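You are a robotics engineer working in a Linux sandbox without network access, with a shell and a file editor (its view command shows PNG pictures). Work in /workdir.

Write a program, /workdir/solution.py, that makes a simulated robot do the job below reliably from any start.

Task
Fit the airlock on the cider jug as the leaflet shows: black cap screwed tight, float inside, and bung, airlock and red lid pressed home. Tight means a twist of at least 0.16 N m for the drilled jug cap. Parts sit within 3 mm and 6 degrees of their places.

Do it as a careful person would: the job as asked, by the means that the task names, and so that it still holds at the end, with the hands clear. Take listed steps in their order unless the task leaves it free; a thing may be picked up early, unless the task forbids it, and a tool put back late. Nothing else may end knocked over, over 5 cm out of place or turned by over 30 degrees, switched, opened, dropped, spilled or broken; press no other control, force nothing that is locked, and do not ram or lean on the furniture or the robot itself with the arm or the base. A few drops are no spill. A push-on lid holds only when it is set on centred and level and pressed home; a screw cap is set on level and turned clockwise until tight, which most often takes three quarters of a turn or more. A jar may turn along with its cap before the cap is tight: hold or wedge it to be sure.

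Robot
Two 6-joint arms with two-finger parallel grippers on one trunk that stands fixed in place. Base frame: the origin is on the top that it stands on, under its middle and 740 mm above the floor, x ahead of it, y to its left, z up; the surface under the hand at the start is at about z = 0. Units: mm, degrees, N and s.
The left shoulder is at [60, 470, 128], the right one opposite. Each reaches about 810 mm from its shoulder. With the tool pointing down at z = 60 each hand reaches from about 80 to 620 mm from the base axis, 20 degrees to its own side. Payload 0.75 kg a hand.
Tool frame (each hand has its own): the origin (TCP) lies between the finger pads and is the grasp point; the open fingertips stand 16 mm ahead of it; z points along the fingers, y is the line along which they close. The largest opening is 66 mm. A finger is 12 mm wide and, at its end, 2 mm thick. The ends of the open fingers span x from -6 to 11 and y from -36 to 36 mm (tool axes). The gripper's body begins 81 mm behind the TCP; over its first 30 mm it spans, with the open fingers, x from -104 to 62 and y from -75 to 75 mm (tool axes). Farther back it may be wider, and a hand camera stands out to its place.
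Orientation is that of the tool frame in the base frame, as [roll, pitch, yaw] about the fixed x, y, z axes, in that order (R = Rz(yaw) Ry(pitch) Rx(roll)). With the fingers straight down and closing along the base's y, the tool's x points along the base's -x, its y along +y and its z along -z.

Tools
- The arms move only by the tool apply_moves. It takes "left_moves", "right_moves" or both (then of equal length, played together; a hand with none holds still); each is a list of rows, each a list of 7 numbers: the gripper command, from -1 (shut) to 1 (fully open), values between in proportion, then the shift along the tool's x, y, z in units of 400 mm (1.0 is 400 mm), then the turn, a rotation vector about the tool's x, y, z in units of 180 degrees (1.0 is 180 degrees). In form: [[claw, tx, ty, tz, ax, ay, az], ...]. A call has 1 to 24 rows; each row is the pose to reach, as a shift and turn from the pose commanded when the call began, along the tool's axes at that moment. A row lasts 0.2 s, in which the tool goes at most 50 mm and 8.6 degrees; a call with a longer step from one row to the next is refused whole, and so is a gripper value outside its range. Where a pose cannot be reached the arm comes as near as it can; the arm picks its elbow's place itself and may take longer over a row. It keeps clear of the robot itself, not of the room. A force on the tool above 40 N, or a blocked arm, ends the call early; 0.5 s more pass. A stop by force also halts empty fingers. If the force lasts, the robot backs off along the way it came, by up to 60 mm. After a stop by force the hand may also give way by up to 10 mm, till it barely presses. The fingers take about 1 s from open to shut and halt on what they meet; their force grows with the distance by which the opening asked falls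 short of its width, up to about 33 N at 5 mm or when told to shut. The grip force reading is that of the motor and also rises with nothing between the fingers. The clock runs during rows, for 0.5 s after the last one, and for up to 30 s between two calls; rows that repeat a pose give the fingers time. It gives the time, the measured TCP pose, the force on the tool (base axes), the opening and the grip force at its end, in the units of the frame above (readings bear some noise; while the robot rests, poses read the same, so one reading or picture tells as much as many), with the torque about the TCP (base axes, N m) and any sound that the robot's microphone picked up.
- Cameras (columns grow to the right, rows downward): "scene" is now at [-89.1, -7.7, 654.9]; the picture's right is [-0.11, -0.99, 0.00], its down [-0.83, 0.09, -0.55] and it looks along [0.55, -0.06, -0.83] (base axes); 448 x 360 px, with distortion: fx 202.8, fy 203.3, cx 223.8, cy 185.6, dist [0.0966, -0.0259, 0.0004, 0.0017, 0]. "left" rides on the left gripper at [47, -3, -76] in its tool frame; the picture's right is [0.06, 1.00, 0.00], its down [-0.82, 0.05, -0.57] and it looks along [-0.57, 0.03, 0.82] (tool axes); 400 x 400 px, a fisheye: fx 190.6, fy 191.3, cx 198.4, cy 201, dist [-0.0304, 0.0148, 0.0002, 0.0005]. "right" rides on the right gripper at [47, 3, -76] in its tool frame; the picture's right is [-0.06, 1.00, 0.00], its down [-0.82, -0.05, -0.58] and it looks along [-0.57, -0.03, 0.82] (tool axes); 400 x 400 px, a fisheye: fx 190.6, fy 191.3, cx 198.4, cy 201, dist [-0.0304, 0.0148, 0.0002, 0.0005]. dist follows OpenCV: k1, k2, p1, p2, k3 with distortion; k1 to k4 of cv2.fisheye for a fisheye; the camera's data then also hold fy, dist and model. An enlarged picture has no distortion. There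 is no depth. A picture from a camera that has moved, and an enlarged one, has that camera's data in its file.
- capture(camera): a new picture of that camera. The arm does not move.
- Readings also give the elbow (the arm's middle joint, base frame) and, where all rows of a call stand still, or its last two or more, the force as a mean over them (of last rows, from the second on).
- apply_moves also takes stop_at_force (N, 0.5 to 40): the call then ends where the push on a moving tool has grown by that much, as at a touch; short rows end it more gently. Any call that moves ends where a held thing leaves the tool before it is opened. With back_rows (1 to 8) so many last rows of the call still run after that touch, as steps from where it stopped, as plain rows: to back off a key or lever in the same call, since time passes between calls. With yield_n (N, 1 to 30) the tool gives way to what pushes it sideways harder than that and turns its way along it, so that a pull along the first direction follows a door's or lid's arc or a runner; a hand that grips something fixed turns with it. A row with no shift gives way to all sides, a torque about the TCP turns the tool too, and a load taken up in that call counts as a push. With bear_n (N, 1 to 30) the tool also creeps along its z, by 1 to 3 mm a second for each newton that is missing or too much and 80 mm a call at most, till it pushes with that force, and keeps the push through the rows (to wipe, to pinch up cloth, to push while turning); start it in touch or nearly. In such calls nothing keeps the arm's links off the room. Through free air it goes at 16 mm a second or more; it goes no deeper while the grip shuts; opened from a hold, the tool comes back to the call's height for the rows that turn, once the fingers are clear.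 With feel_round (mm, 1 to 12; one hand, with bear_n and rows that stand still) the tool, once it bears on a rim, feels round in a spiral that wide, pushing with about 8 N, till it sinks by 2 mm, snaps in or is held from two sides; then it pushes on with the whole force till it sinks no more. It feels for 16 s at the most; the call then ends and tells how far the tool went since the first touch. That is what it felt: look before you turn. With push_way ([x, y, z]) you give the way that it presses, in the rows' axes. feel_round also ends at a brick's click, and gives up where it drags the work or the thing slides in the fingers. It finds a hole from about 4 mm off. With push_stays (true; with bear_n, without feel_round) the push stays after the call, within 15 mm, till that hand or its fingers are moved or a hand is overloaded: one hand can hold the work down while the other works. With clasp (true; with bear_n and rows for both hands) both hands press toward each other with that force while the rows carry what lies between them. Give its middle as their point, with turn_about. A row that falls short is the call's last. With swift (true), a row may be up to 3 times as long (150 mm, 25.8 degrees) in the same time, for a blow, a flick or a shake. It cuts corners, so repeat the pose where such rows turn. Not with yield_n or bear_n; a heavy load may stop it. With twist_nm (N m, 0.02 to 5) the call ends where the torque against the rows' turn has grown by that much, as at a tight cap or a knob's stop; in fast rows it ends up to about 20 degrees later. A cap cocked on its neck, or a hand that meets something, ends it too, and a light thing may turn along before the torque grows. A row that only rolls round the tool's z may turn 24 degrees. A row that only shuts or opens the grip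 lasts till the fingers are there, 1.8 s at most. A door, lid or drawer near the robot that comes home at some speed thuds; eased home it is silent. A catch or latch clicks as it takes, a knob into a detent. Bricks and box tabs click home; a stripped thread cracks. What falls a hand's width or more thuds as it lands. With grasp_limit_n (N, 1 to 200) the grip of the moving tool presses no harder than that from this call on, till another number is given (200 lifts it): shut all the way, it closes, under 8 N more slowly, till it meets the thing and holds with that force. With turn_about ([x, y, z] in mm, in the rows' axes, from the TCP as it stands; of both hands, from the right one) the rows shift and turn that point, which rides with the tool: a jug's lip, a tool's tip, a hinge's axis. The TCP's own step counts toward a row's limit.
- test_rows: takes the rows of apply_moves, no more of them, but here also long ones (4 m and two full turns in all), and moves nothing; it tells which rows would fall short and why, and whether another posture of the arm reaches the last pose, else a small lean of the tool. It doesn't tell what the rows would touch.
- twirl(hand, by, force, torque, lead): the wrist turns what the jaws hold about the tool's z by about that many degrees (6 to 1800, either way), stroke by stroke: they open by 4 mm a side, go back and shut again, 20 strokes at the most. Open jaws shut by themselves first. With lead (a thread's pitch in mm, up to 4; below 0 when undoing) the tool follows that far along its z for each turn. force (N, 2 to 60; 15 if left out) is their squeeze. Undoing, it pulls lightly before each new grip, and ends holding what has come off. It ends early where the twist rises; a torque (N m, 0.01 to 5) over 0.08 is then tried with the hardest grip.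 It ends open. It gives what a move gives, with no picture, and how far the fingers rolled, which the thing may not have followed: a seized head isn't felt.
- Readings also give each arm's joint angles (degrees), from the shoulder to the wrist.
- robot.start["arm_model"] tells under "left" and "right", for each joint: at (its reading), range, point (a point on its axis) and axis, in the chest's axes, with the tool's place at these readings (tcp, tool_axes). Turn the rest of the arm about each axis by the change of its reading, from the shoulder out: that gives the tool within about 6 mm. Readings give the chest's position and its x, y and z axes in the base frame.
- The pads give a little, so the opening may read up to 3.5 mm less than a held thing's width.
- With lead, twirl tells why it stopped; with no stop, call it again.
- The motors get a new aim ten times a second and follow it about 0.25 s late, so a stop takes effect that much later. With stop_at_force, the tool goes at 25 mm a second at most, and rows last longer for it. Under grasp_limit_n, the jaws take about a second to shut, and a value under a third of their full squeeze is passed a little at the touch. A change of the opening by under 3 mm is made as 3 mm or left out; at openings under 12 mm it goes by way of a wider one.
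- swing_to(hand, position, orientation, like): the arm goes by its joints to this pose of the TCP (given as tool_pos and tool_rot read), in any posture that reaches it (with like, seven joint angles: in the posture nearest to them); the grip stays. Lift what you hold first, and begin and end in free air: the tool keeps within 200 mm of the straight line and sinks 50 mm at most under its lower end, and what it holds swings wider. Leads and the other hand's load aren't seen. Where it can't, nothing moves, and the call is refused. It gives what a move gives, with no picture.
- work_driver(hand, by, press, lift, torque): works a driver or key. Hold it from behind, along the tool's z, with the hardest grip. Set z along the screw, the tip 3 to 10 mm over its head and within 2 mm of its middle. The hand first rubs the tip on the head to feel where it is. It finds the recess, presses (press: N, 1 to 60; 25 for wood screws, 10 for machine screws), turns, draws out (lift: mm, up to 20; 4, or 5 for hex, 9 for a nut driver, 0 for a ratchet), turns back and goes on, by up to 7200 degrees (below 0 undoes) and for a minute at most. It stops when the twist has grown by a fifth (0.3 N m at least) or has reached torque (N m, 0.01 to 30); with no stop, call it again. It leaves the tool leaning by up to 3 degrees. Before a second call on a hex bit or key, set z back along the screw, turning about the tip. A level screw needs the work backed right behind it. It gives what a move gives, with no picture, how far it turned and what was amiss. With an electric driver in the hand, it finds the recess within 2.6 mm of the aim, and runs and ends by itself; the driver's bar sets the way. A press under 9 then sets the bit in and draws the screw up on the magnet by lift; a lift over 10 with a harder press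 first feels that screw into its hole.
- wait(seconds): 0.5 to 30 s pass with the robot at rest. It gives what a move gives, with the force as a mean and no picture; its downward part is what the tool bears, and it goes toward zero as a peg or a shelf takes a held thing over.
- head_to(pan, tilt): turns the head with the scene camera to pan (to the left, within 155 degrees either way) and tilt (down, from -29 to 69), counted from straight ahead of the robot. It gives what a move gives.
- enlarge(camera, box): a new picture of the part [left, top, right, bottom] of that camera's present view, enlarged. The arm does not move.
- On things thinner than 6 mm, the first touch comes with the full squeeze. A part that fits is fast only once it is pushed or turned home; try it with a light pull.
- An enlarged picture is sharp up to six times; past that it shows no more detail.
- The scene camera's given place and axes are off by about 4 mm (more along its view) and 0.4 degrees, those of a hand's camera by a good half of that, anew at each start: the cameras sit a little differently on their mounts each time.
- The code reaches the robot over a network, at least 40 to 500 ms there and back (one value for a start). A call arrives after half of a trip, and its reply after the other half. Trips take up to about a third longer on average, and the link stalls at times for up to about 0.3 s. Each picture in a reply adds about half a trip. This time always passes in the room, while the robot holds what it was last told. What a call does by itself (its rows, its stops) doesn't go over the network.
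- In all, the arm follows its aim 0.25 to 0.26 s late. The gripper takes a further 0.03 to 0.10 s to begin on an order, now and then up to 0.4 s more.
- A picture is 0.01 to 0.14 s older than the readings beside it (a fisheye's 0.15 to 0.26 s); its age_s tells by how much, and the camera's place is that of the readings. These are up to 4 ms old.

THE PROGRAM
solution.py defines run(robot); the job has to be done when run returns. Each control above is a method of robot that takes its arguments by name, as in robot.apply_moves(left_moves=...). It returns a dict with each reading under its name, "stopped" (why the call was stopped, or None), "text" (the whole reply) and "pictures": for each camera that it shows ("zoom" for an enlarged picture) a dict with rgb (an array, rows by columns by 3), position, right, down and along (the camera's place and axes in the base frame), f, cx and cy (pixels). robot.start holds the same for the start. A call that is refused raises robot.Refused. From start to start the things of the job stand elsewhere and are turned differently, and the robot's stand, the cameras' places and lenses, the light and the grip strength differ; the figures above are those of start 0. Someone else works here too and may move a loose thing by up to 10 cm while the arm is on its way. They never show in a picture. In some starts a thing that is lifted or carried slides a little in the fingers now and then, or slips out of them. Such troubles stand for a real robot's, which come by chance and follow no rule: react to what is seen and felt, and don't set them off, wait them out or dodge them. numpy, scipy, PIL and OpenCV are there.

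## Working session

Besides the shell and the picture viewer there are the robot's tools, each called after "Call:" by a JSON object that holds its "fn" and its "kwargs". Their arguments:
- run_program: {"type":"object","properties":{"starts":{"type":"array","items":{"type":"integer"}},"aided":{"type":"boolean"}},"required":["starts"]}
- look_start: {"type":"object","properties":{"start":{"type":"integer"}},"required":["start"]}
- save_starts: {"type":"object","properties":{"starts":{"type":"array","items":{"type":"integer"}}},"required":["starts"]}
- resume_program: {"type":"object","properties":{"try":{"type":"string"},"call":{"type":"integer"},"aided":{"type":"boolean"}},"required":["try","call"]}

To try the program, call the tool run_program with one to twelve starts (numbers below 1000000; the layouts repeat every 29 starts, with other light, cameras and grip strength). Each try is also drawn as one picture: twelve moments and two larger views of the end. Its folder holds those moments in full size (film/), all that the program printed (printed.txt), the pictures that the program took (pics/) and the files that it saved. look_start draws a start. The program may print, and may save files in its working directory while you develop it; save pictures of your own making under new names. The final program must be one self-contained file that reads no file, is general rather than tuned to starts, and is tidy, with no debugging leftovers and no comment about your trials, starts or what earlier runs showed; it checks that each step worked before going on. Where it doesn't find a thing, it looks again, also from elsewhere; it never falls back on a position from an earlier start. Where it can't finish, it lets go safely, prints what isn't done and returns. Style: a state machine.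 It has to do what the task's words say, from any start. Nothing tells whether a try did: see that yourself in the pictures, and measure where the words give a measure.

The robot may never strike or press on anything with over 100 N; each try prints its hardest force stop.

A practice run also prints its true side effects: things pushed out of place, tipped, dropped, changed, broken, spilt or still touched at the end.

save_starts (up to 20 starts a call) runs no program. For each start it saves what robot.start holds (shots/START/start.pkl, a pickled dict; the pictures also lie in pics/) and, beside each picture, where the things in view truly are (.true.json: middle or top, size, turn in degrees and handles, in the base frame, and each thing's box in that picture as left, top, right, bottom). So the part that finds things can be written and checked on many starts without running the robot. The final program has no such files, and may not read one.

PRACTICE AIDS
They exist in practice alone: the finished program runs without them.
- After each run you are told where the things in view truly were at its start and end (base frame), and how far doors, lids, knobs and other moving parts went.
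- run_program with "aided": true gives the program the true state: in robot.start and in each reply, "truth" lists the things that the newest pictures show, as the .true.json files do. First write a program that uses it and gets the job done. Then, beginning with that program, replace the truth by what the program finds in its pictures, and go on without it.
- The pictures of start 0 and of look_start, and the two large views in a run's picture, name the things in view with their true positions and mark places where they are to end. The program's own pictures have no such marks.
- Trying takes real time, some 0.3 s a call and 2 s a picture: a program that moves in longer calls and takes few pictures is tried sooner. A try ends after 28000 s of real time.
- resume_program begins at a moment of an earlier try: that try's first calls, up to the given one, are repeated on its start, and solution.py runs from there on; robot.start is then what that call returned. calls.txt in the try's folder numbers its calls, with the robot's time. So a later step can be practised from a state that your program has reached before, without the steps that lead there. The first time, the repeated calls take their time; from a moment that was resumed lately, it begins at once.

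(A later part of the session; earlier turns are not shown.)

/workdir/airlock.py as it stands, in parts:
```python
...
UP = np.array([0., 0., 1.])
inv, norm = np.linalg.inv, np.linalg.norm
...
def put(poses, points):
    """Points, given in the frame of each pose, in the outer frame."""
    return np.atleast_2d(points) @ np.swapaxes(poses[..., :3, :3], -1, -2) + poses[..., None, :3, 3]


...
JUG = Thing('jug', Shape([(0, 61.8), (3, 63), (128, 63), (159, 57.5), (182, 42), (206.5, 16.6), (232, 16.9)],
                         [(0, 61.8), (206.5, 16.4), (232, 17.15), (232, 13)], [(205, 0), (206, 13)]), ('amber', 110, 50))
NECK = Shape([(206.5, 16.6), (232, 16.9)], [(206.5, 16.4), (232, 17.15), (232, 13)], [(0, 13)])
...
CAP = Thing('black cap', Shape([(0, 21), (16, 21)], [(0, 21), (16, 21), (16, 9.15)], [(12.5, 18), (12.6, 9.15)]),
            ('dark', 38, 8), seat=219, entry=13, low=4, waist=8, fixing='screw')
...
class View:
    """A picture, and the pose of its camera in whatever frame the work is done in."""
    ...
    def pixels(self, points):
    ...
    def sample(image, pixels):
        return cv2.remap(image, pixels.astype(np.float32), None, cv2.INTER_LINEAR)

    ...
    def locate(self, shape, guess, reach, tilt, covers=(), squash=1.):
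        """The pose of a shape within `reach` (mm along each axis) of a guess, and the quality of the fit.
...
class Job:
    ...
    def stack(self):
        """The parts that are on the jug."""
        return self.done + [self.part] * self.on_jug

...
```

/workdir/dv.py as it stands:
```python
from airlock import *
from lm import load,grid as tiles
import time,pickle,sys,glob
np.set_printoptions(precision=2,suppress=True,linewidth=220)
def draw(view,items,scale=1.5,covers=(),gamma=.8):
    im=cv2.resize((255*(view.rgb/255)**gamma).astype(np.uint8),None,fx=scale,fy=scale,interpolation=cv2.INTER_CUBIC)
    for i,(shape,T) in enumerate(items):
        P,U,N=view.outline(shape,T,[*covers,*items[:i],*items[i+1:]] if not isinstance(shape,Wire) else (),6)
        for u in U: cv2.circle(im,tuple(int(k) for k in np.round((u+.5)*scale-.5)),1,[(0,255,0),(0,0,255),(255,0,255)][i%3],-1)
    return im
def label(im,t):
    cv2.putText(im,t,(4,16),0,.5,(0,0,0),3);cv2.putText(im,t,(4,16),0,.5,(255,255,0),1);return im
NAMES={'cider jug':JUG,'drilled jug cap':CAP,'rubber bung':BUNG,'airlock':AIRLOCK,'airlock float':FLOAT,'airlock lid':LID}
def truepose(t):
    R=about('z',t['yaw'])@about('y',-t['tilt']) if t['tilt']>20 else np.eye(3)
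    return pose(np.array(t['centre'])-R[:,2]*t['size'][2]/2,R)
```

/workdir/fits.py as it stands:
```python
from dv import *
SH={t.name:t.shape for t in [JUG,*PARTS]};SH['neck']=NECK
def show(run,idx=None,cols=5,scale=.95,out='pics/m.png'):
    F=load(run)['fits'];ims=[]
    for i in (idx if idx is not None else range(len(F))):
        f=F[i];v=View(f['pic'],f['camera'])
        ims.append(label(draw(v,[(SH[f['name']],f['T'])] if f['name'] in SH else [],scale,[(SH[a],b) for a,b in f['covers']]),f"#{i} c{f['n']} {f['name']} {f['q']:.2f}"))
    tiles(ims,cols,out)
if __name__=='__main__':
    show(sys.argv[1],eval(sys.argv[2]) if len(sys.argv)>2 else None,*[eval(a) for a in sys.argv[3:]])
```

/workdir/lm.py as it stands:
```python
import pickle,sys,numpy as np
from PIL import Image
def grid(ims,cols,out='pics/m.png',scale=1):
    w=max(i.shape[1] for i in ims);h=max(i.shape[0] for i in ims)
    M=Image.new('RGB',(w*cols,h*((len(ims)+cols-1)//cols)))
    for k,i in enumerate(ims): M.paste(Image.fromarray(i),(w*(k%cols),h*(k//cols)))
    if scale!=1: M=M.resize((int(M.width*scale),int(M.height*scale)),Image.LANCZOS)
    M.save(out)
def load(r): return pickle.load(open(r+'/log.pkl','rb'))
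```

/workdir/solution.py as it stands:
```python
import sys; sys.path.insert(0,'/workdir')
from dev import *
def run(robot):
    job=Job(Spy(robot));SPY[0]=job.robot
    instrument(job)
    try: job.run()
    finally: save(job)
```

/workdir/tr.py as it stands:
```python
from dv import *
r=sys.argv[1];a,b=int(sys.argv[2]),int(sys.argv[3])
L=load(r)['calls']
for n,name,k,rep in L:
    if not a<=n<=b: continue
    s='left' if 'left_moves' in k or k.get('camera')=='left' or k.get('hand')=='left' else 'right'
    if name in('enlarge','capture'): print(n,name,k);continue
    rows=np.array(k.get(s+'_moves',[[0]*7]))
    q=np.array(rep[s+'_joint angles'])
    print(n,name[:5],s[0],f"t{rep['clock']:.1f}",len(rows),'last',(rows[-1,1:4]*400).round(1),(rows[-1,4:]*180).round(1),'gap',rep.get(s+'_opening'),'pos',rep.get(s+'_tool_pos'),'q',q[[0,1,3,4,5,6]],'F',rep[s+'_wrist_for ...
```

```bash
cd /workdir && python3 fits.py runs/018_start4 "[19,21,22,23,24,25,26,27,28,29,31,32]" 4 .85 && python3 tr.py runs/018_start4 188 246 | cut -c1-200
```

```text
188 enlarge {'camera': 'right', 'box': [114, 22, 272, 180]}
189 enlarge {'camera': 'right', 'box': [131, 107, 265, 240]}
190 apply r t297.4 3 last [16.5  9.7 10.8] [-0.8 -0.1  0.3] gap 21.3 pos [436.1, -167.1, 274.8] q [ 30.9   2.2  87.   23.1  58.2 -30.6] F [9.5, 5.3, 3.9]
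191 enlarge {'camera': 'right', 'box': [136, 63, 251, 178]}
192 enlarge {'camera': 'right', 'box': [131, 107, 265, 240]}
193 apply r t299.9 2 last [ 8.2 -8.5 17.3] [-0.4  0.   1.2] gap 24.0 pos [439.4, -165.3, 265.0] q [ 30.6   2.6  88.8  24.8  55.8 -32.1] F [-0.6, 1.5, 3.7]
194 apply r t301.2 2 last [-7.4  0.1 -4.3] [ 0.2 -1.1 -0.4] gap 24.0 pos [440.9, -164.2, 268.0] q [ 30.6   2.8  88.1  24.9  56.  -32.3] F [-8.3, -5.1, -4.3]
195 apply r t302.4 2 last [ 1.5  2.9 -4.8] [ 0.  -0.4  0. ] gap 24.0 pos [440.8, -164.2, 266.7] q [ 30.5   2.7  88.6  25.1  55.5 -32.4] F [8.4, 5.3, 2.9]
196 apply r t303.7 2 last [1.3 2.9 0.5] [ 0.1  0.4 -0.3] gap 24.0 pos [439.9, -165.0, 265.3] q [ 30.5   2.6  88.9  25.1  55.4 -32.4] F [9.8, 4.0, 3.0]
197 enlarge {'camera': 'right', 'box': [138, 70, 255, 187]}
198 apply r t305.7 2 last [0.1 2.4 0.5] [-0.6  0.1  0.3] gap 24.0 pos [436.8, -164.6, 264.6] q [ 30.7   2.4  89.2  25.   55.8 -32.2] F [4.8, 1.5, 0.0]
199 apply r t306.9 2 last [-1.6 -8.5  5.4] [ 0.4 -0.1  0.3] gap 24.0 pos [439.7, -163.4, 264.7] q [ 30.7   2.7  88.9  25.3  55.4 -32.5] F [-7.4, -4.3, -3.0]
200 apply r t308.2 2 last [ 2.8  2.1 -5.2] [ 0.1 -0.1 -0. ] gap 24.0 pos [439.9, -163.9, 264.6] q [ 30.6   2.7  88.9  25.2  55.4 -32.4] F [7.8, 4.6, 2.8]
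201 apply r t309.4 2 last [ 1.4  0.6 -0.4] [-0.2  0.3 -0. ] gap 24.0 pos [439.5, -164.2, 263.7] q [ 30.6   2.7  89.1  25.2  55.4 -32.4] F [8.4, 4.8, 2.7]
202 apply r t310.7 2 last [ 0.3 -1.1  1.3] [ 0.2 -0.4 -0. ] gap 24.0 pos [439.7, -165.0, 263.8] q [ 30.5   2.6  89.2  25.3  55.3 -32.4] F [7.6, 5.3, 4.5]
203 apply r t311.9 2 last [1.2 0.4 1.7] [-0.1  0.  -0.2] gap 24.0 pos [439.5, -165.2, 263.7] q [ 30.5   2.3  89.7  25.6  54.7 -32.9] F [6.9, 5.2, 4.0]
204 apply r t313.3 2 last [-2.9  1.5  5.9] [-0.2  0.8 -0.2] gap 24.0 pos [439.9, -164.8, 263.8] q [ 30.6   2.4  89.5  25.1  54.7 -32.6] F [-7.2, -5.7, -2.3]
205 apply r t314.5 2 last [-4.   0.5 -5.3] [-0.1  0.4  0.1] gap 24.0 pos [439.4, -163.6, 268.2] q [ 30.6   3.   87.6  24.9  56.9 -32.3] F [-6.8, -3.6, -4.2]
206 enlarge {'camera': 'right', 'box': [128, 102, 268, 243]}
207 apply r t316.4 2 last [ -7.    3.4 -15.3] [ 0.9 -1.1 -0.4] gap 24.0 pos [438.6, -166.1, 273.5] q [ 30.7   2.4  87.2  23.8  57.4 -30.9] F [1.1, -0.4, -4.8]
208 apply r t317.6 2 last [-1.   1.1 -1.2] [-0.2 -0.2 -0.6] gap 24.0 pos [438.2, -166.1, 275.7] q [ 30.8   2.3  87.1  23.7  57.5 -30.8] F [0.7, 0.1, -4.3]
209 enlarge {'camera': 'right', 'box': [136, 58, 254, 176]}
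210 enlarge {'camera': 'right', 'box': [129, 104, 267, 242]}
211 apply r t320.1 2 last [16.5 -7.3 19.6] [-0.5  1.7  1.2] gap 24.0 pos [439.7, -165.4, 266.1] q [ 30.7   2.7  88.4  24.3  56.2 -32. ] F [0.0, 1.5, 2.7]
212 apply r t321.4 2 last [-3.2  2.6 -8.4] [ 0.1 -1.  -0.2] gap 24.0 pos [439.1, -165.4, 263.8] q [ 30.5   2.7  88.9  25.   55.9 -32.6] F [8.7, 5.2, 2.4]
213 apply r t322.6 2 last [-7.9  3.3 -5.4] [ 0.4 -0.7 -0.7] gap 24.0 pos [439.0, -166.2, 267.6] q [ 30.5   2.4  88.6  24.7  56.1 -32.3] F [0.7, 0.2, -3.8]
214 apply r t323.9 2 last [0.2 0.5 0.6] [-0.   0.1  0.2] gap 24.0 pos [438.8, -166.1, 268.5] q [ 30.5   2.4  88.5  24.7  56.2 -32.3] F [1.2, 0.3, -4.7]
215 enlarge {'camera': 'right', 'box': [139, 69, 253, 183]}
216 apply r t325.8 2 last [11.  -1.5 17.2] [-0.6  1.9  1. ] gap 24.0 pos [439.0, -164.2, 263.8] q [ 30.8   2.8  88.7  24.6  55.8 -31.8] F [1.2, -0.8, 5.7]
217 apply r t327.0 2 last [-6.6  0.6 -4.6] [-0.1 -0.9 -1. ] gap 24.0 pos [438.5, -162.8, 264.1] q [ 31.    2.8  88.7  24.5  55.7 -31.8] F [-5.8, -3.3, -1.7]
218 apply r t328.3 2 last [ -3.3  -2.7 -10.6] [ 0.6 -1.1 -0.1] gap 24.0 pos [439.3, -163.3, 266.2] q [ 30.8   2.8  88.3  24.6  56.  -32.2] F [1.4, 1.8, -1.6]
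219 apply r t329.6 2 last [ 5.6 -0.6  3.1] [-0.1  0.5  1.1] gap 24.0 pos [440.3, -164.9, 265.2] q [ 30.5   2.8  88.6  25.   55.8 -32.1] F [8.2, 6.0, 3.2]
220 apply r t330.8 2 last [1.2 3.6 2.8] [-0.   0.3 -1.1] gap 24.0 pos [439.8, -165.1, 263.6] q [ 30.7   2.7  88.9  24.5  55.5 -32.1] F [8.9, 4.6, 3.0]
221 apply r t332.1 2 last [0.9 0.6 1.8] [-0.3 -0.1  0.1] gap 24.0 pos [439.6, -165.1, 263.6] q [ 30.7   2.5  89.2  24.5  55.2 -32.3] F [6.9, 4.2, 3.4]
222 apply r t333.4 2 last [ 4.9 -1.3  9.8] [-0.7  1.   0.6] gap 24.0 pos [439.4, -164.9, 263.6] q [ 30.6   2.5  89.3  25.1  55.1 -32.8] F [-2.6, -2.3, 4.0]
223 apply r t334.6 2 last [-11.   -0.7  -9.7] [ 0.6 -0.2 -0.2] gap 24.0 pos [440.1, -163.7, 268.2] q [ 30.7   3.1  87.5  24.4  56.9 -31.8] F [-7.4, -5.6, -4.0]
224 enlarge {'camera': 'right', 'box': [129, 104, 267, 242]}
225 apply r t336.6 2 last [ -7.4   3.4 -15. ] [ 0.5 -1.1 -0.3] gap 24.0 pos [438.6, -164.6, 275.1] q [ 30.7   2.9  86.4  24.   58.3 -31.1] F [1.3, 0.0, -4.1]
226 enlarge {'camera': 'right', 'box': [134, 58, 253, 176]}
227 enlarge {'camera': 'right', 'box': [129, 104, 266, 242]}
228 apply r t339.0 2 last [11.6 -5.3  7.3] [0.  0.  0.5] gap 24.0 pos [439.3, -166.4, 266.8] q [ 30.4   2.5  88.6  24.7  56.2 -32.2] F [7.0, 6.8, 2.7]
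229 apply r t340.3 2 last [-0.7  4.6  1.1] [-0.4 -0.  -0. ] gap 24.0 pos [438.7, -166.3, 266.9] q [ 30.4   2.3  88.9  24.9  55.9 -32.3] F [9.3, 3.9, 2.3]
230 apply r t341.5 2 last [-0.7 -1.9  6.5] [-0.4  0.7  0.1] gap 24.0 pos [438.5, -166.0, 267.1] q [ 30.5   2.3  88.9  24.9  55.9 -32.1] F [-5.7, -4.3, -2.8]
231 enlarge {'camera': 'right', 'box': [138, 70, 252, 185]}
232 apply r t343.4 2 last [11.5 -4.3  4.1] [-0.1  1.3  0.5] gap 24.0 pos [437.5, -166.8, 262.6] q [ 30.5   2.4  89.4  24.9  56.  -32.3] F [2.0, 1.1, 3.8]
233 apply r t344.6 2 last [ -7.1   1.  -10.4] [ 0.7 -1.9 -0.5] gap 24.0 pos [438.2, -167.2, 263.2] q [ 30.2   2.4  89.4  25.5  55.9 -33.1] F [7.0, 4.5, 1.5]
234 apply r t345.9 2 last [-7.1  3.5 -3.4] [ 0.3 -0.7 -0.6] gap 24.0 pos [439.4, -167.6, 265.7] q [ 30.2   2.4  89.   25.1  55.9 -32.9] F [0.8, -0.8, -4.0]
235 apply r t347.2 2 last [6.3 1.9 3.9] [-0.4  0.9  0.6] gap 24.0 pos [437.8, -166.5, 266.2] q [ 30.5   2.2  89.1  24.8  55.9 -32.3] F [7.1, 3.3, 3.0]
236 apply r t348.4 2 last [ 6.9 -7.   9.9] [-0.3  1.1  0.6] gap 24.0 pos [437.8, -166.5, 262.9] q [ 30.6   2.3  89.6  24.9  55.4 -32.3] F [0.9, 0.6, 2.9]
237 apply r t349.7 2 last [ 1.3 -1.2  1.9] [-0.1 -0.2 -0. ] gap 24.0 pos [438.3, -166.6, 260.0] q [ 30.2   2.4  90.2  26.   55.  -33.5] F [0.4, 2.1, 3.7]
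238 apply r t351.1 2 last [1.7 3.9 3.4] [ 0.1  0.3 -0.4] gap 24.0 pos [438.1, -166.6, 257.5] q [ 30.3   2.5  90.3  25.7  54.9 -33.5] F [2.5, 0.5, 3.1]
239 apply r t352.4 2 last [-2.3  1.4 -6.4] [ 0.5 -1.  -0.2] gap 24.0 pos [438.3, -166.4, 255.2] q [ 30.6   2.4  90.9  25.2  54.1 -32.9] F [7.9, 4.4, 3.2]
240 apply r t353.6 2 last [ 2.  -3.4  0.3] [-0.  -0.2  0.2] gap 24.0 pos [438.2, -166.4, 255.2] q [ 30.5   2.4  91.   25.5  54.  -33.5] F [7.3, 5.2, 4.1]
241 apply r t354.9 2 last [ 1.6 -0.5  1.2] [-0.   0.1  0.3] gap 24.0 pos [438.3, -166.5, 255.2] q [ 30.4   2.3  91.3  25.9  53.7 -33.6] F [7.3, 5.4, 4.7]
242 apply r t356.2 2 last [ 6.7 -1.4  9. ] [-0.6  1.6  0.3] gap 24.0 pos [438.2, -166.6, 255.0] q [ 30.3   2.2  91.5  26.3  53.5 -33.9] F [-1.2, -0.2, 5.0]
243 apply r t357.4 2 last [10.1 -1.   8.7] [-0.5  2.   0.3] gap 24.0 pos [438.1, -166.6, 254.9] q [ 30.3   2.2  91.5  26.4  53.5 -33.8] F [-0.2, 1.8, 10.6]
244 apply r t358.7 2 last [ 9.9 -0.7  8.8] [-0.5  2.   0.3] gap 24.0 pos [437.8, -166.5, 254.7] q [ 30.3   2.2  91.5  26.4  53.6 -33.9] F [2.2, 3.0, 22.1]
245 apply r t359.9 2 last [ 9.4 -0.5  8.9] [-0.5  1.9  0.3] gap 24.0 pos [438.2, -166.3, 253.8] q [ 30.3   2.3  91.6  26.4  53.5 -34. ] F [2.2, 1.7, 26.7]
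246 apply r t361.8 5 last [-37.    6.4 -37. ] [ 1.7 -7.7 -1.6] gap 24.0 pos [438.2, -166.2, 253.9] q [ 30.3   2.3  91.5  26.3  53.6 -33.9] F [-1.5, -0.6, -1.8]
```

View /workdir/pics/m.png

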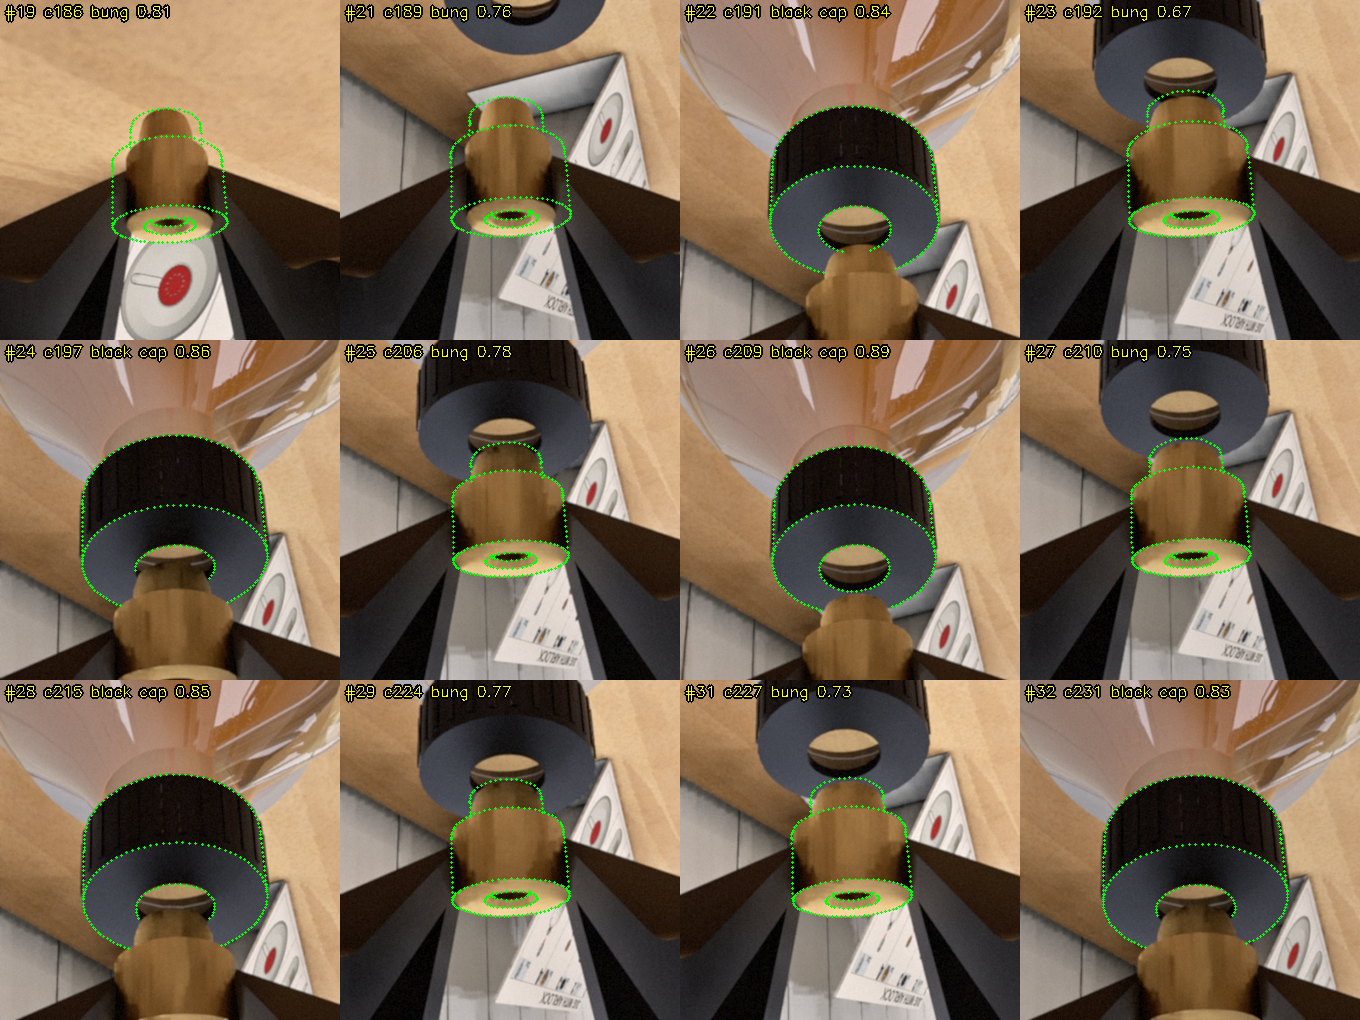

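```bash
cd /workdir && cat > /tmp/fl.py <<'E'
import sys; sys.path.insert(0,'/workdir')
from dv import *
ims=[]
for s in (1,25,15,4,7,3):
    F=load(f'runs/018_start{s}')['fits']
    ia=[i for i,f in enumerate(F) if f['name']=='float' and f['reach'][0]==10][0]
    f=F[ia];ims.append(label(cv2.resize(f['pic']['rgb'],(330,330)),f"{s} float {f['q']:.2f}"))
    ia=[i for i,f in enumerate(F) if f['name']=='airlock' and f['reach'][0]==10][0]
    f=F[ia];ims.append(label(cv2.resize(f['pic']['rgb'],(330,330)),f"{s} airlock {f['q']:.2f}"))
tiles(ims,4,'pics/m.png')
E
python3 /tmp/fl.py; grep -l feel_round runs/*/solution.py exp_*.py; for s in 1 25; do python3 tr.py runs/018_start$s 11 14 | cut -c1-200; grep -E "MOVED|map#0|!!" runs/018_start$s/log.txt | head -12; done
```

```text
11 enlarge {'camera': 'scene', 'box': [284, 196, 424, 308]}
12 apply l t17.5 23 last [ 271.8 -573.1  210.6] [ 10.1 -19.7  17.5] gap 65.9 pos [330.5, -29.8, 79.8] q [ 73.1  43.7  57.9 -35.7  76.9  91.6] F [-4.2, 14.3, -1.1]
13 enlarge {'camera': 'left', 'box': [120, 120, 280, 280]}
14 enlarge {'camera': 'left', 'box': [110, 7, 284, 181]}
   map#0 jug (array([322., 221., 116.]), array([0., 0., 1.]))
   map#0 airlock (array([243., -39.,  18.]), array([-0.3,  0.9,  0. ]))
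   map#0 black cap (array([332., -32.,   8.]), array([0., 0., 1.]))
   map#0 red lid (array([ 292., -359.,    6.]), array([0., 0., 1.]))
   map#0 float (array([ 349., -232.,   18.]), array([0., 0., 1.]))
   map#0 block (array([ 201., -222.,    0.]), array([0., 0., 1.]))
   map#0 bung (array([ 129., -109.,   13.]), array([0., 0., 1.]))
   MOVED c12 cider jug [323.0, 226.0, 116.0]->[385.0, 197.0, 116.0]
   !! call 189 heard snap
   !! call 236 heard snap
11 enlarge {'camera': 'scene', 'box': [284, 196, 424, 308]}
12 apply l t16.0 19 last [ 292.2 -359.1  213. ] [ 18.2 -19.1  35.9] gap 66.0 pos [236.6, 151.1, 173.4] q [ 81.   -6.3 117.2 -44.   63.9 102.4] F [-1.2, 4.4, -1.7]
13 apply l t17.0 2 last [1.8 4.3 1.8] [-1.   0.2  0.1] gap 66.0 pos [236.2, 152.5, 172.8] q [ 81.   -6.3 117.2 -43.6  64.2 102.5] F [-1.2, 2.7, -0.8]
14 apply l t18.0 1 last [0. 0. 0.] [-0.  0. -0.] gap 62.0 pos [236.2, 153.2, 172.7] q [ 81.   -6.3 117.2 -43.6  64.4 102.8] F [-0.3, 2.2, -0.2]
   map#0 jug (array([254., 328., 116.]), array([0., 0., 1.]))
   map#0 airlock (array([ 287., -355.,   18.]), array([-0.2,  1. ,  0. ]))
   map#0 black cap (array([209., 143.,   8.]), array([0., 0., 1.]))
   map#0 red lid (array([ 122., -298.,    6.]), array([0., 0., 1.]))
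   map#0 float (array([ 55., -94.,  18.]), array([0., 0., 1.]))
   map#0 block (array([ 159., -169.,    0.]), array([0., 0., 1.]))
   map#0 bung (array([331.,  38.,  13.]), array([0., 0., 1.]))
   MOVED c12 cider jug [246.0, 326.0, 116.0]->[194.0, 248.0, 116.0]
   !! call 12 stopped: stopped in row 19 (left hand): the force on the tool passed its limit at 49 N (the readings are from after the stop); the commanded pose is now the measured one
   !! call 169 heard snap
   !! call 236 heard snap
   MOVED c302 airlock lid [111.0, -303.0, 62.0]->[291.0, -3.0, 62.0]
```

View /workdir/pics/m.png

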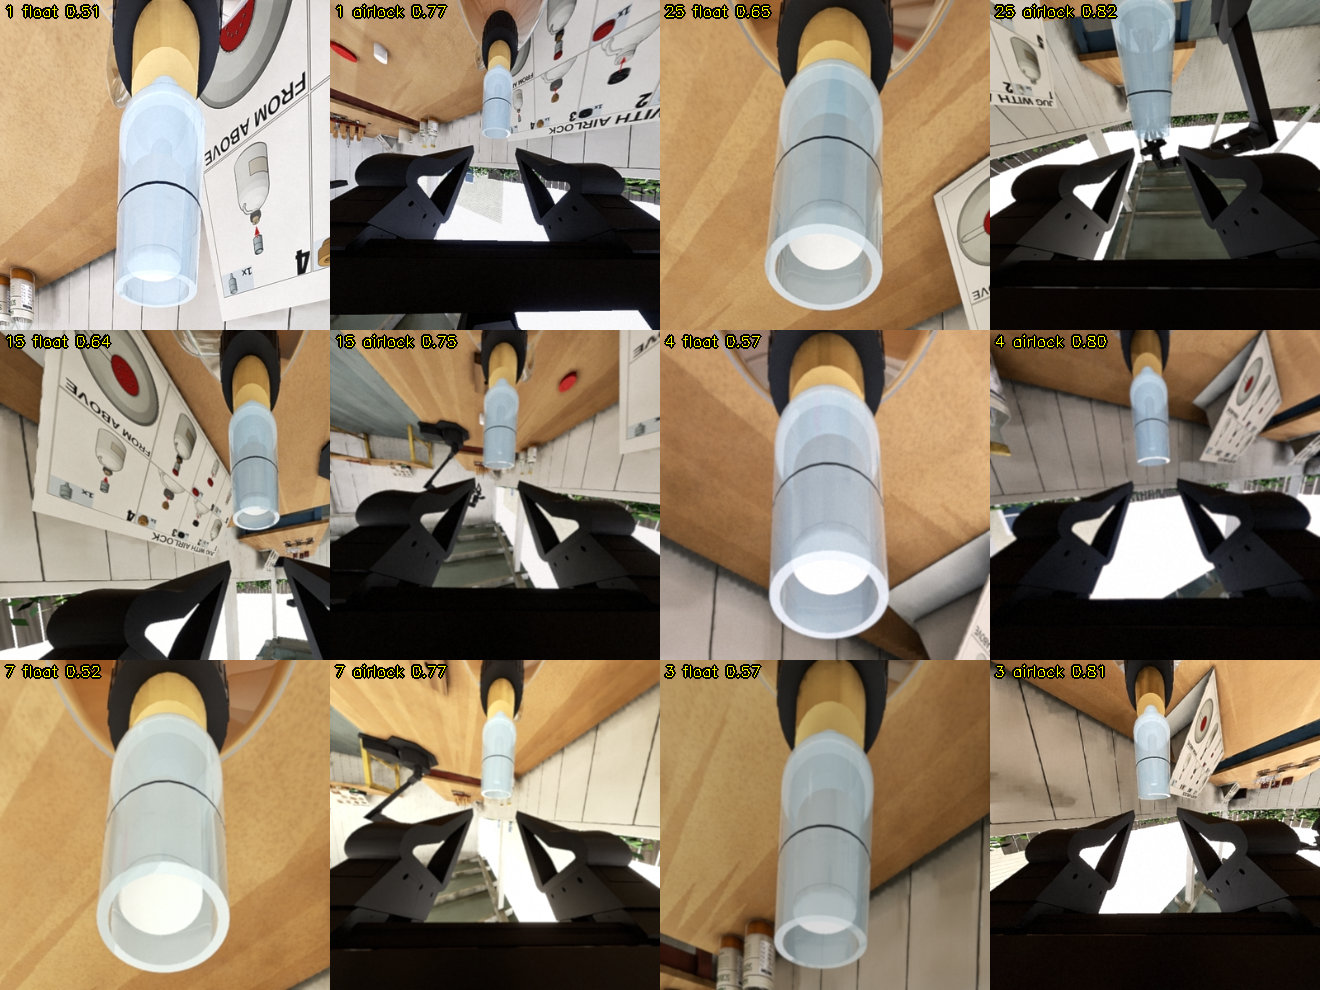

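```bash
cd /workdir && sed -n 1,75p runs/018_start15/log.txt | cut -c1-170; cat > /tmp/fl.py <<'E'
import sys; sys.path.insert(0,'/workdir')
from dv import *
ims=[]
for s in (15,1,25,4,7,3):
    F=load(f'runs/018_start{s}')['fits']
    for i,f in enumerate(F):
        if f['name']=='neck' and (s==15 or f['reach'][0]==4):
            v=View(f['pic'],f['camera'])
            ims.append(label(cv2.resize(draw(v,[(NECK,f['T'])],1,[(CAP.shape,b) for a,b in f['covers']]),(330,330)),f"{s} #{i} {f['q']:.2f}"))
tiles(ims[-16:],4,'pics/m.png')
E
python3 /tmp/fl.py
```

```text
> survey     cap l c0 t0 gap 66.0 F [-0.7  0.7  0.6] q [-37.  -7.  85.   0. 103. -37.]
   map#0 jug (array([248., 101., 116.]), array([0., 0., 1.]))
   map#0 airlock (array([272., -40.,  18.]), array([-1.,  0.,  0.]))
   map#0 black cap (array([ 90., 218.,   8.]), array([0., 0., 1.]))
   map#0 red lid (array([517., -62.,   6.]), array([0., 0., 1.]))
   map#0 float (array([ 247., -273.,   18.]), array([0., 0., 1.]))
   map#0 block (array([ 247., -114.,    0.]), array([0., 0., 1.]))
   map#0 bung (array([357., 273.,  13.]), array([0., 0., 1.]))
> plan       cap l c11 t7 gap 66.0 F [ 3.5 -0.6  4.9] q [ 30. -34.  95.  -0. 105.   0.]
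> pick       cap r c11 t7 gap 66.0 F [ 4.2 -0.4  5.2] q [-30. -35.  95.  -0. 105.   0.]
   fit#0 c15 black cap q=0.98 shift [-3.4 -1.9  6.6] tilt [ 0.5 -0.9 -0. ]
   fit#1 c18 black cap q=0.94 shift [ 1.4 -1.7 -0.6] tilt [ 2.2 -1.8 -0.1]
   fit#2 c25 black cap q=0.93 shift [-0.4 -0.1  2.6] tilt [ 1.  -1.7 -0. ]
> carry      cap r c25 t29 gap 41.5 F [ 0.4  0.8 -5.7] q [ 84.  47.  54.  17.  41. -24.]
   fit#3 c27 neck q=0.61 shift [ -2.9   4.2 -11.7] tilt [-0.1 -2.1 -0. ]
> set_on     cap r c27 t34 gap 41.5 F [ -5.8 -13.   -7.1] q [ 70.  24.  54.   7.  64. -11.] off [ 1.9 -6.  56.5]
   fit#4 c28 black cap q=0.93 shift [-0.  -0.1 -0. ] tilt [ 0.1  0.1 -0. ]
   fit#5 c33 neck q=0.57 shift [ 2.6 -3.   3. ] tilt [ 1.6 -0.3 -0. ]
   fit#6 c34 black cap q=0.92 shift [-0. -0.  0.] tilt [ 0. -0. -0.]
   fit#7 c39 neck q=0.57 shift [1.  3.1 2.1] tilt [-0.9 -1.7 -0. ]
   fit#8 c48 black cap q=0.48 shift [-1.1 -3.   4.9] tilt [ 0.8  4.4 -0.2]
   fit#9 c48 black cap q=0.48 shift [-2.2 -4.6  7.5] tilt [-2.   1.1 -0.1]
   fit#10 c48 black cap q=0.91 shift [-0.2 -0.8  1.9] tilt [-1.3 -4.3  1. ]
   fit#11 c51 neck q=0.48 shift [-1.4  3.7  1. ] tilt [ 0.4 -1.2 -0. ]
   TROUBLE set_on c51: Trouble('the jug is not where it was')
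> back_off   cap r c51 t53 gap 41.1 F [ 1.2  2.3 -4.1] q [ 69.  17.  74.  14.  40. -17.] off [ 0.4 -0.4 25.4]
> survey     cap r c53 t56 gap 41.1 F [ -4.3 -11.5  -5.4] q [ 68.  17.  69.  14.  45. -16.] off [-0.2 -0.2 51. ]
   map#1 jug (array([248., 101., 116.]), array([0., 0., 1.]))
   map#1 airlock (array([272., -40.,  18.]), array([-1.,  0.,  0.]))
   map#1 red lid (array([517., -62.,   6.]), array([0., 0., 1.]))
   map#1 float (array([ 247., -273.,   18.]), array([0., 0., 1.]))
   map#1 block (array([ 252., -114.,    0.]), array([0., 0., 1.]))
   map#1 bung (array([357., 273.,  13.]), array([0., 0., 1.]))
> plan       cap r c62 t63 gap 41.1 F [ 0.3  0.9 -5.7] q [-30. -34.  96.   0. 105.   0.] off [ -35.5 -663.6  129.4]
> carry      cap r c62 t63 gap 41.1 F [ 0.3  0.9 -5.7] q [-30. -34.  96.   0. 105.   0.] off [ -35.5 -663.6  129.4]
   fit#12 c64 neck q=0.80 shift [-1.1  0.2  6. ] tilt [-0.2 -1.4 -0. ]
> set_on     cap r c64 t72 gap 41.1 F [ -5.  -10.   -4.5] q [ 65.  18.  69.  25.  49. -32.] off [ 2.1 -4.6 38.1]
   fit#13 c65 black cap q=0.90 shift [ 0.1  0.2 -0.1] tilt [ 0.   0.2 -0. ]
   fit#14 c70 neck q=0.80 shift [ 1.7 -3.5  0.8] tilt [ 0.8 -0.9 -0. ]
   fit#15 c71 black cap q=0.88 shift [-0.  0. -0.] tilt [ 0. -0.  0.]
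   fit#16 c76 neck q=0.73 shift [-1.1 -3.3  2.6] tilt [ 1.   1.6 -0. ]
   fit#17 c86 black cap q=0.87 shift [-0.   0.1 -0. ] tilt [ 0.1 -0.1  0. ]
   fit#18 c91 neck q=0.80 shift [ 1.5  1.8 -1.8] tilt [ 0.3 -0.5 -0. ]
   fit#19 c92 black cap q=0.88 shift [ 0.  -0.1  0. ] tilt [-0.1 -0.   0. ]
   fit#20 c96 neck q=0.69 shift [-1.1 -0.8  1.7] tilt [ 1.2  1.4 -0. ]
> screw      cap r c108 t108 gap 41.1 F [-0.6 -0.8  6. ] q [ 65.  17.  76.  29.  42. -36.] off [-0.6  0.2  6.2]
   twists 5 [0.11 0.1  0.12 0.13 0.11] proud 3.3
> regrip     cap r c116 t117 gap 62.2 F [ -0.6 -17.9  -6.5] q [ 85.  39.  35. -42.  85.  65.]
   fit#21 c118 black cap q=0.95 shift [-0.3  2.9  0.8] tilt [ 1. -1. -0.]
> screw      cap r c123 t128 gap 40.5 F [ 8.4 13.3  3.5] q [ 57.  30.  57.  49.  69. -69.] off [-0.9 -0.   3. ]
   twists 12 [0.12 0.08 0.12 0.1  0.09 0.13] proud -0.1
> regrip     cap r c133 t139 gap 62.2 F [ -1.3 -18.3  -5.6] q [ 86.  39.  36. -43.  85.  67.]
   fit#22 c135 black cap q=0.83 shift [0.8 0.  4.3] tilt [ 0.7 -1.5 -0. ]
> screw      cap r c140 t151 gap 41.1 F [ -6.8 -11.5  -0.9] q [ 57.  30.  56.  48.  70. -68.] off [-3.1 -0.4  4. ]
   twists 19 [0.11 0.11 0.09 0.1  0.16 0.14] proud 1.1
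> regrip     cap r c150 t163 gap 62.2 F [ -0.6 -17.5  -7.1] q [ 86.  38.  37. -43.  84.  67.]
   fit#23 c152 black cap q=0.93 shift [0.2 1.  1.9] tilt [ 0.7 -1.3 -0. ]
> screw      cap r c157 t174 gap 40.8 F [-5.8 -9.3  0.2] q [ 57.  31.  56.  48.  71. -69.] off [-2.   0.1  2.9]
   twists 26 [0.1  0.07 0.11 0.1  0.11 0.09] proud 0.0
> regrip     cap r c167 t186 gap 61.9 F [ -1.9 -18.1  -6.6] q [ 86.  38.  39. -43.  84.  68.]
   fit#24 c169 black cap q=0.86 shift [0.9 0.7 2.2] tilt [ 0.9 -1.5 -0. ]
> screw      cap r c174 t197 gap 40.8 F [1.8 1.4 5. ] q [ 57.  31.  56.  49.  71. -69.] off [-2.9 -0.1  1.1]
   twists 33 [0.1  0.09 0.13 0.12 0.14 0.07] proud -1.8
> regrip     cap r c184 t209 gap 61.5 F [ -1.9 -18.   -7.3] q [ 86.  37.  40. -43.  83.  68.]
   fit#25 c186 black cap q=0.87 shift [-2.2 -1.  -1.3] tilt [ 0.3 -1.1 -0. ]
> screw      cap r c191 t220 gap 41.1 F [5.7 9.6 0. ] q [ 58.  29.  59.  49.  68. -70.] off [-1.2 -0.4 -3.7]
   twists 40 [0.14 0.09 0.1  0.09 0.11 0.1 ] proud -6.8
> regrip     cap r c201 t231 gap 62.2 F [ -1.2 -18.2  -6.5] q [ 86.  38.  39. -44.  83.  68.]
   fit#26 c203 black cap q=0.90 shift [-0.3  0.3  4.1] tilt [ 0.6 -1.1 -0. ]
> screw      cap r c208 t242 gap 40.5 F [ 9.6 11.2  1.6] q [ 57.  30.  58.  49.  69. -69.] off [-0.6  0.3 -2.2]
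   twists 47 [0.12 0.08 0.09 0.08 0.22 0.35] proud -5.1
> regrip     cap r c218 t254 gap 62.6 F [ -2.  -17.5  -6.6] q [ 86.  38.  39. -43.  83.  69.]
   fit#27 c220 black cap q=0.83 shift [-0.6  0.3  0.1] tilt [ 0.6 -1.2 -0. ]
> screw      cap r c225 t265 gap 41.5 F [ 6.4 10.4 -0.7] q [ 58.  30.  58.  49.  69. -70.] off [-0.2 -0.4 -5. ]
   twists 49 [0.09 0.08 0.22 0.35 0.27 0.65] proud -5.3
```

View /workdir/pics/m.png

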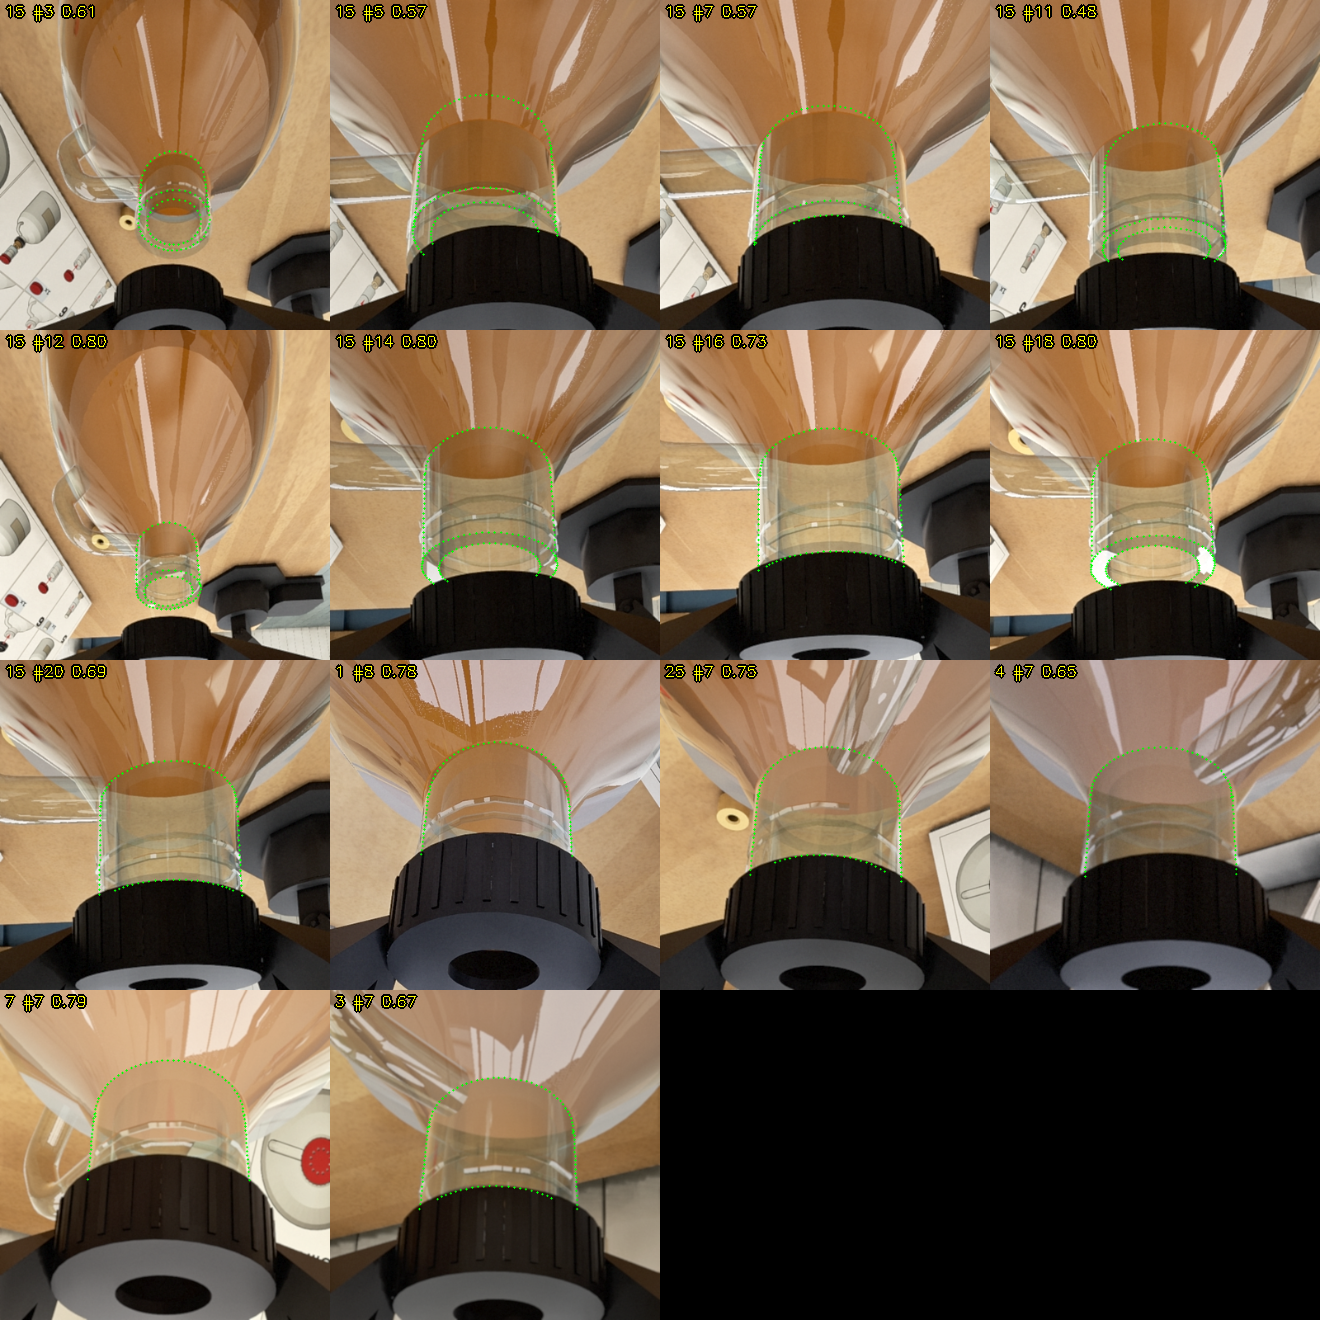

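```bash
cd /workdir && cat > /tmp/fl.py <<'E'
import sys; sys.path.insert(0,'/workdir')
from dv import *
ims=[]
for s,i in ((15,12),(15,18),(1,6),(25,5),(4,5),(7,5)):
    F=load(f'runs/018_start{s}')['fits']
    f=F[i];v=View(f['pic'],f['camera']);T=f['T'];print(f['name'],f['q'],v.rgb.shape)
    # unwrap near side of the neck: rows = height, columns = angle
    e=put(inv(T),v.eye)[0];a0=np.arctan2(e[1],e[0])
    A=a0+np.radians(np.linspace(-100,100,400));Z=np.arange(240,196,-.125)
    P=np.stack([17*np.cos(A)[None]+0*Z[:,None],17*np.sin(A)[None]+0*Z[:,None],Z[:,None]+0*A[None]],-1)
    im=View.sample(v.rgb,v.pixels(put(T,P.reshape(-1,3))).reshape(len(Z),len(A),2))
    im=cv2.normalize(im,None,0,255,cv2.NORM_MINMAX)
    for z in range(200,240,4):
        y=int((240-z)*8);cv2.line(im,(0,y),(14,y),(0,0,255),1);cv2.putText(im,str(z),(16,y+4),0,.35,(0,0,255),1)
    ims.append(label(im,f'{s} el {np.degrees(np.arctan2(e[2]-220,norm(e[:2]))):.0f}'))
tiles(ims,3,'pics/m.png')
E
python3 /tmp/fl.py
```

```text
neck 0.797422902254748 (400, 400, 3)
neck 0.7959231405916299 (400, 400, 3)
neck 0.7121140390323006 (400, 400, 3)
neck 0.7379947950542288 (400, 400, 3)
neck 0.6997048601851406 (400, 400, 3)
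neck 0.6104908095442885 (400, 400, 3)
```

View /workdir/pics/m.png

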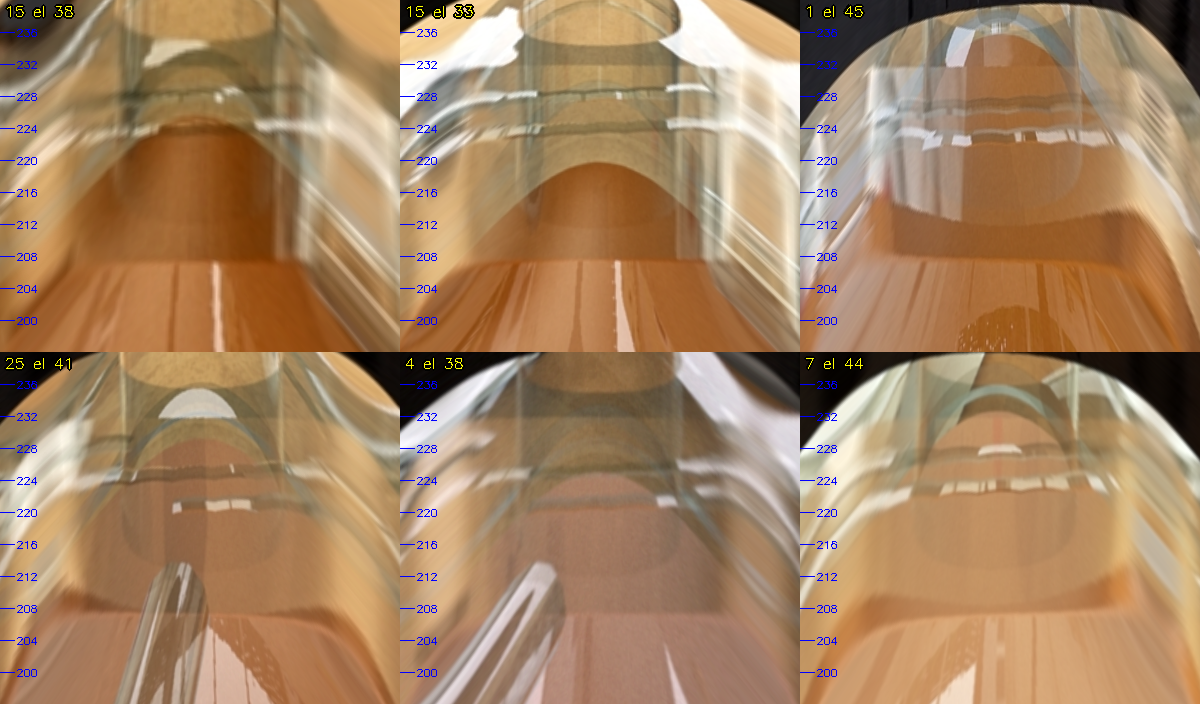

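```bash
cd /workdir && cat > /tmp/fl.py <<'E'
import sys; sys.path.insert(0,'/workdir')
from dv import *
ims=[]
for r in sorted(glob.glob('runs/018*')):
    F=load(r)['fits']
    for i,f in enumerate(F):
        if f['name']=='neck' and f['reach'][0]==22:
            v=View(f['pic'],f['camera']);cov=[(CAP.shape,b) for a,b in f['covers']]
            T,q=v.locate(JUG.shape,f['guess'],f['reach'],f['tilt'],cov)
            T2,q2=v.locate(NECK,T,(3,3,3),1,cov)
            top=lambda T:put(T,232*UP)[0]
            print(r,i,'neck',f['q'].round(2),(top(f['T'])-top(f['guess'])).round(1),'jug',q.round(2),(top(T)-top(f['guess'])).round(1),np.degrees(T[:2,2]).round(1),'then',q2.round(2),(top(T2)-top(T)).round(1),'tilt',f['tilt'])
            ims.append(label(draw(v,[(JUG.shape,T)],.85,cov),f"{r[-2:]} #{i} {q:.2f}"))
tiles(ims[-16:],4,'pics/m.png')
E
python3 /tmp/fl.py
```

```text
runs/018_start1 3 neck 0.45 [ 8.8 17.3  4.8] jug 0.34 [18.8  7.8 -4.4] [0.7 0.8] then 0.42 [-0.   0.  -0.9] tilt 1.8247139740363731
runs/018_start1 4 neck 0.56 [ 6.7 -0.9 -2.5] jug 0.72 [5.2 2.  2.1] [-0.9  0.4] then 0.76 [-0.2  0.3  0.4] tilt 1.8247139740363731
runs/018_start15 3 neck 0.61 [ -2.9   3.7 -11.7] jug 0.65 [-2.7  1.1 -5.1] [1.6 0.2] then 0.7 [-0.7 -2.5  3.5] tilt 2.079040702611465
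runs/018_start15 12 neck 0.8 [-1.2 -0.1  6. ] jug 0.71 [-1.3  0.3  5.6] [-0.8 -1.9] then 0.79 [-0.  -0.4  0.4] tilt 1.8797342209701744
runs/018_start25 3 neck 0.58 [ 2.7 -1.4 -0.3] jug 0.81 [-3.2  2.8  4.4] [-0.9  0.4] then 0.85 [-0.3  0.2  0.3] tilt 1.708864730033781
runs/018_start3 3 neck 0.77 [ 6.   0.3 -0.4] jug 0.68 [ 7.9 -0.6 -2.2] [-2.3 -2.7] then 0.8 [-1.3  0.4  1.1] tilt 1.6919259035907706
runs/018_start4 3 neck 0.78 [-5.1  0.6 -2.9] jug 0.64 [-3.7  2.1 -4.7] [ 1.2 -1.6] then 0.76 [-1.2 -1.4  1.6] tilt 1.9370137894465065
runs/018_start7 3 neck 0.82 [-4.9 -9.3  3. ] jug 0.83 [-4.9 -9.3  3. ] [-0.7 -0.9] then 0.82 [-0. -0.  0.] tilt 1.6392747693998198
```

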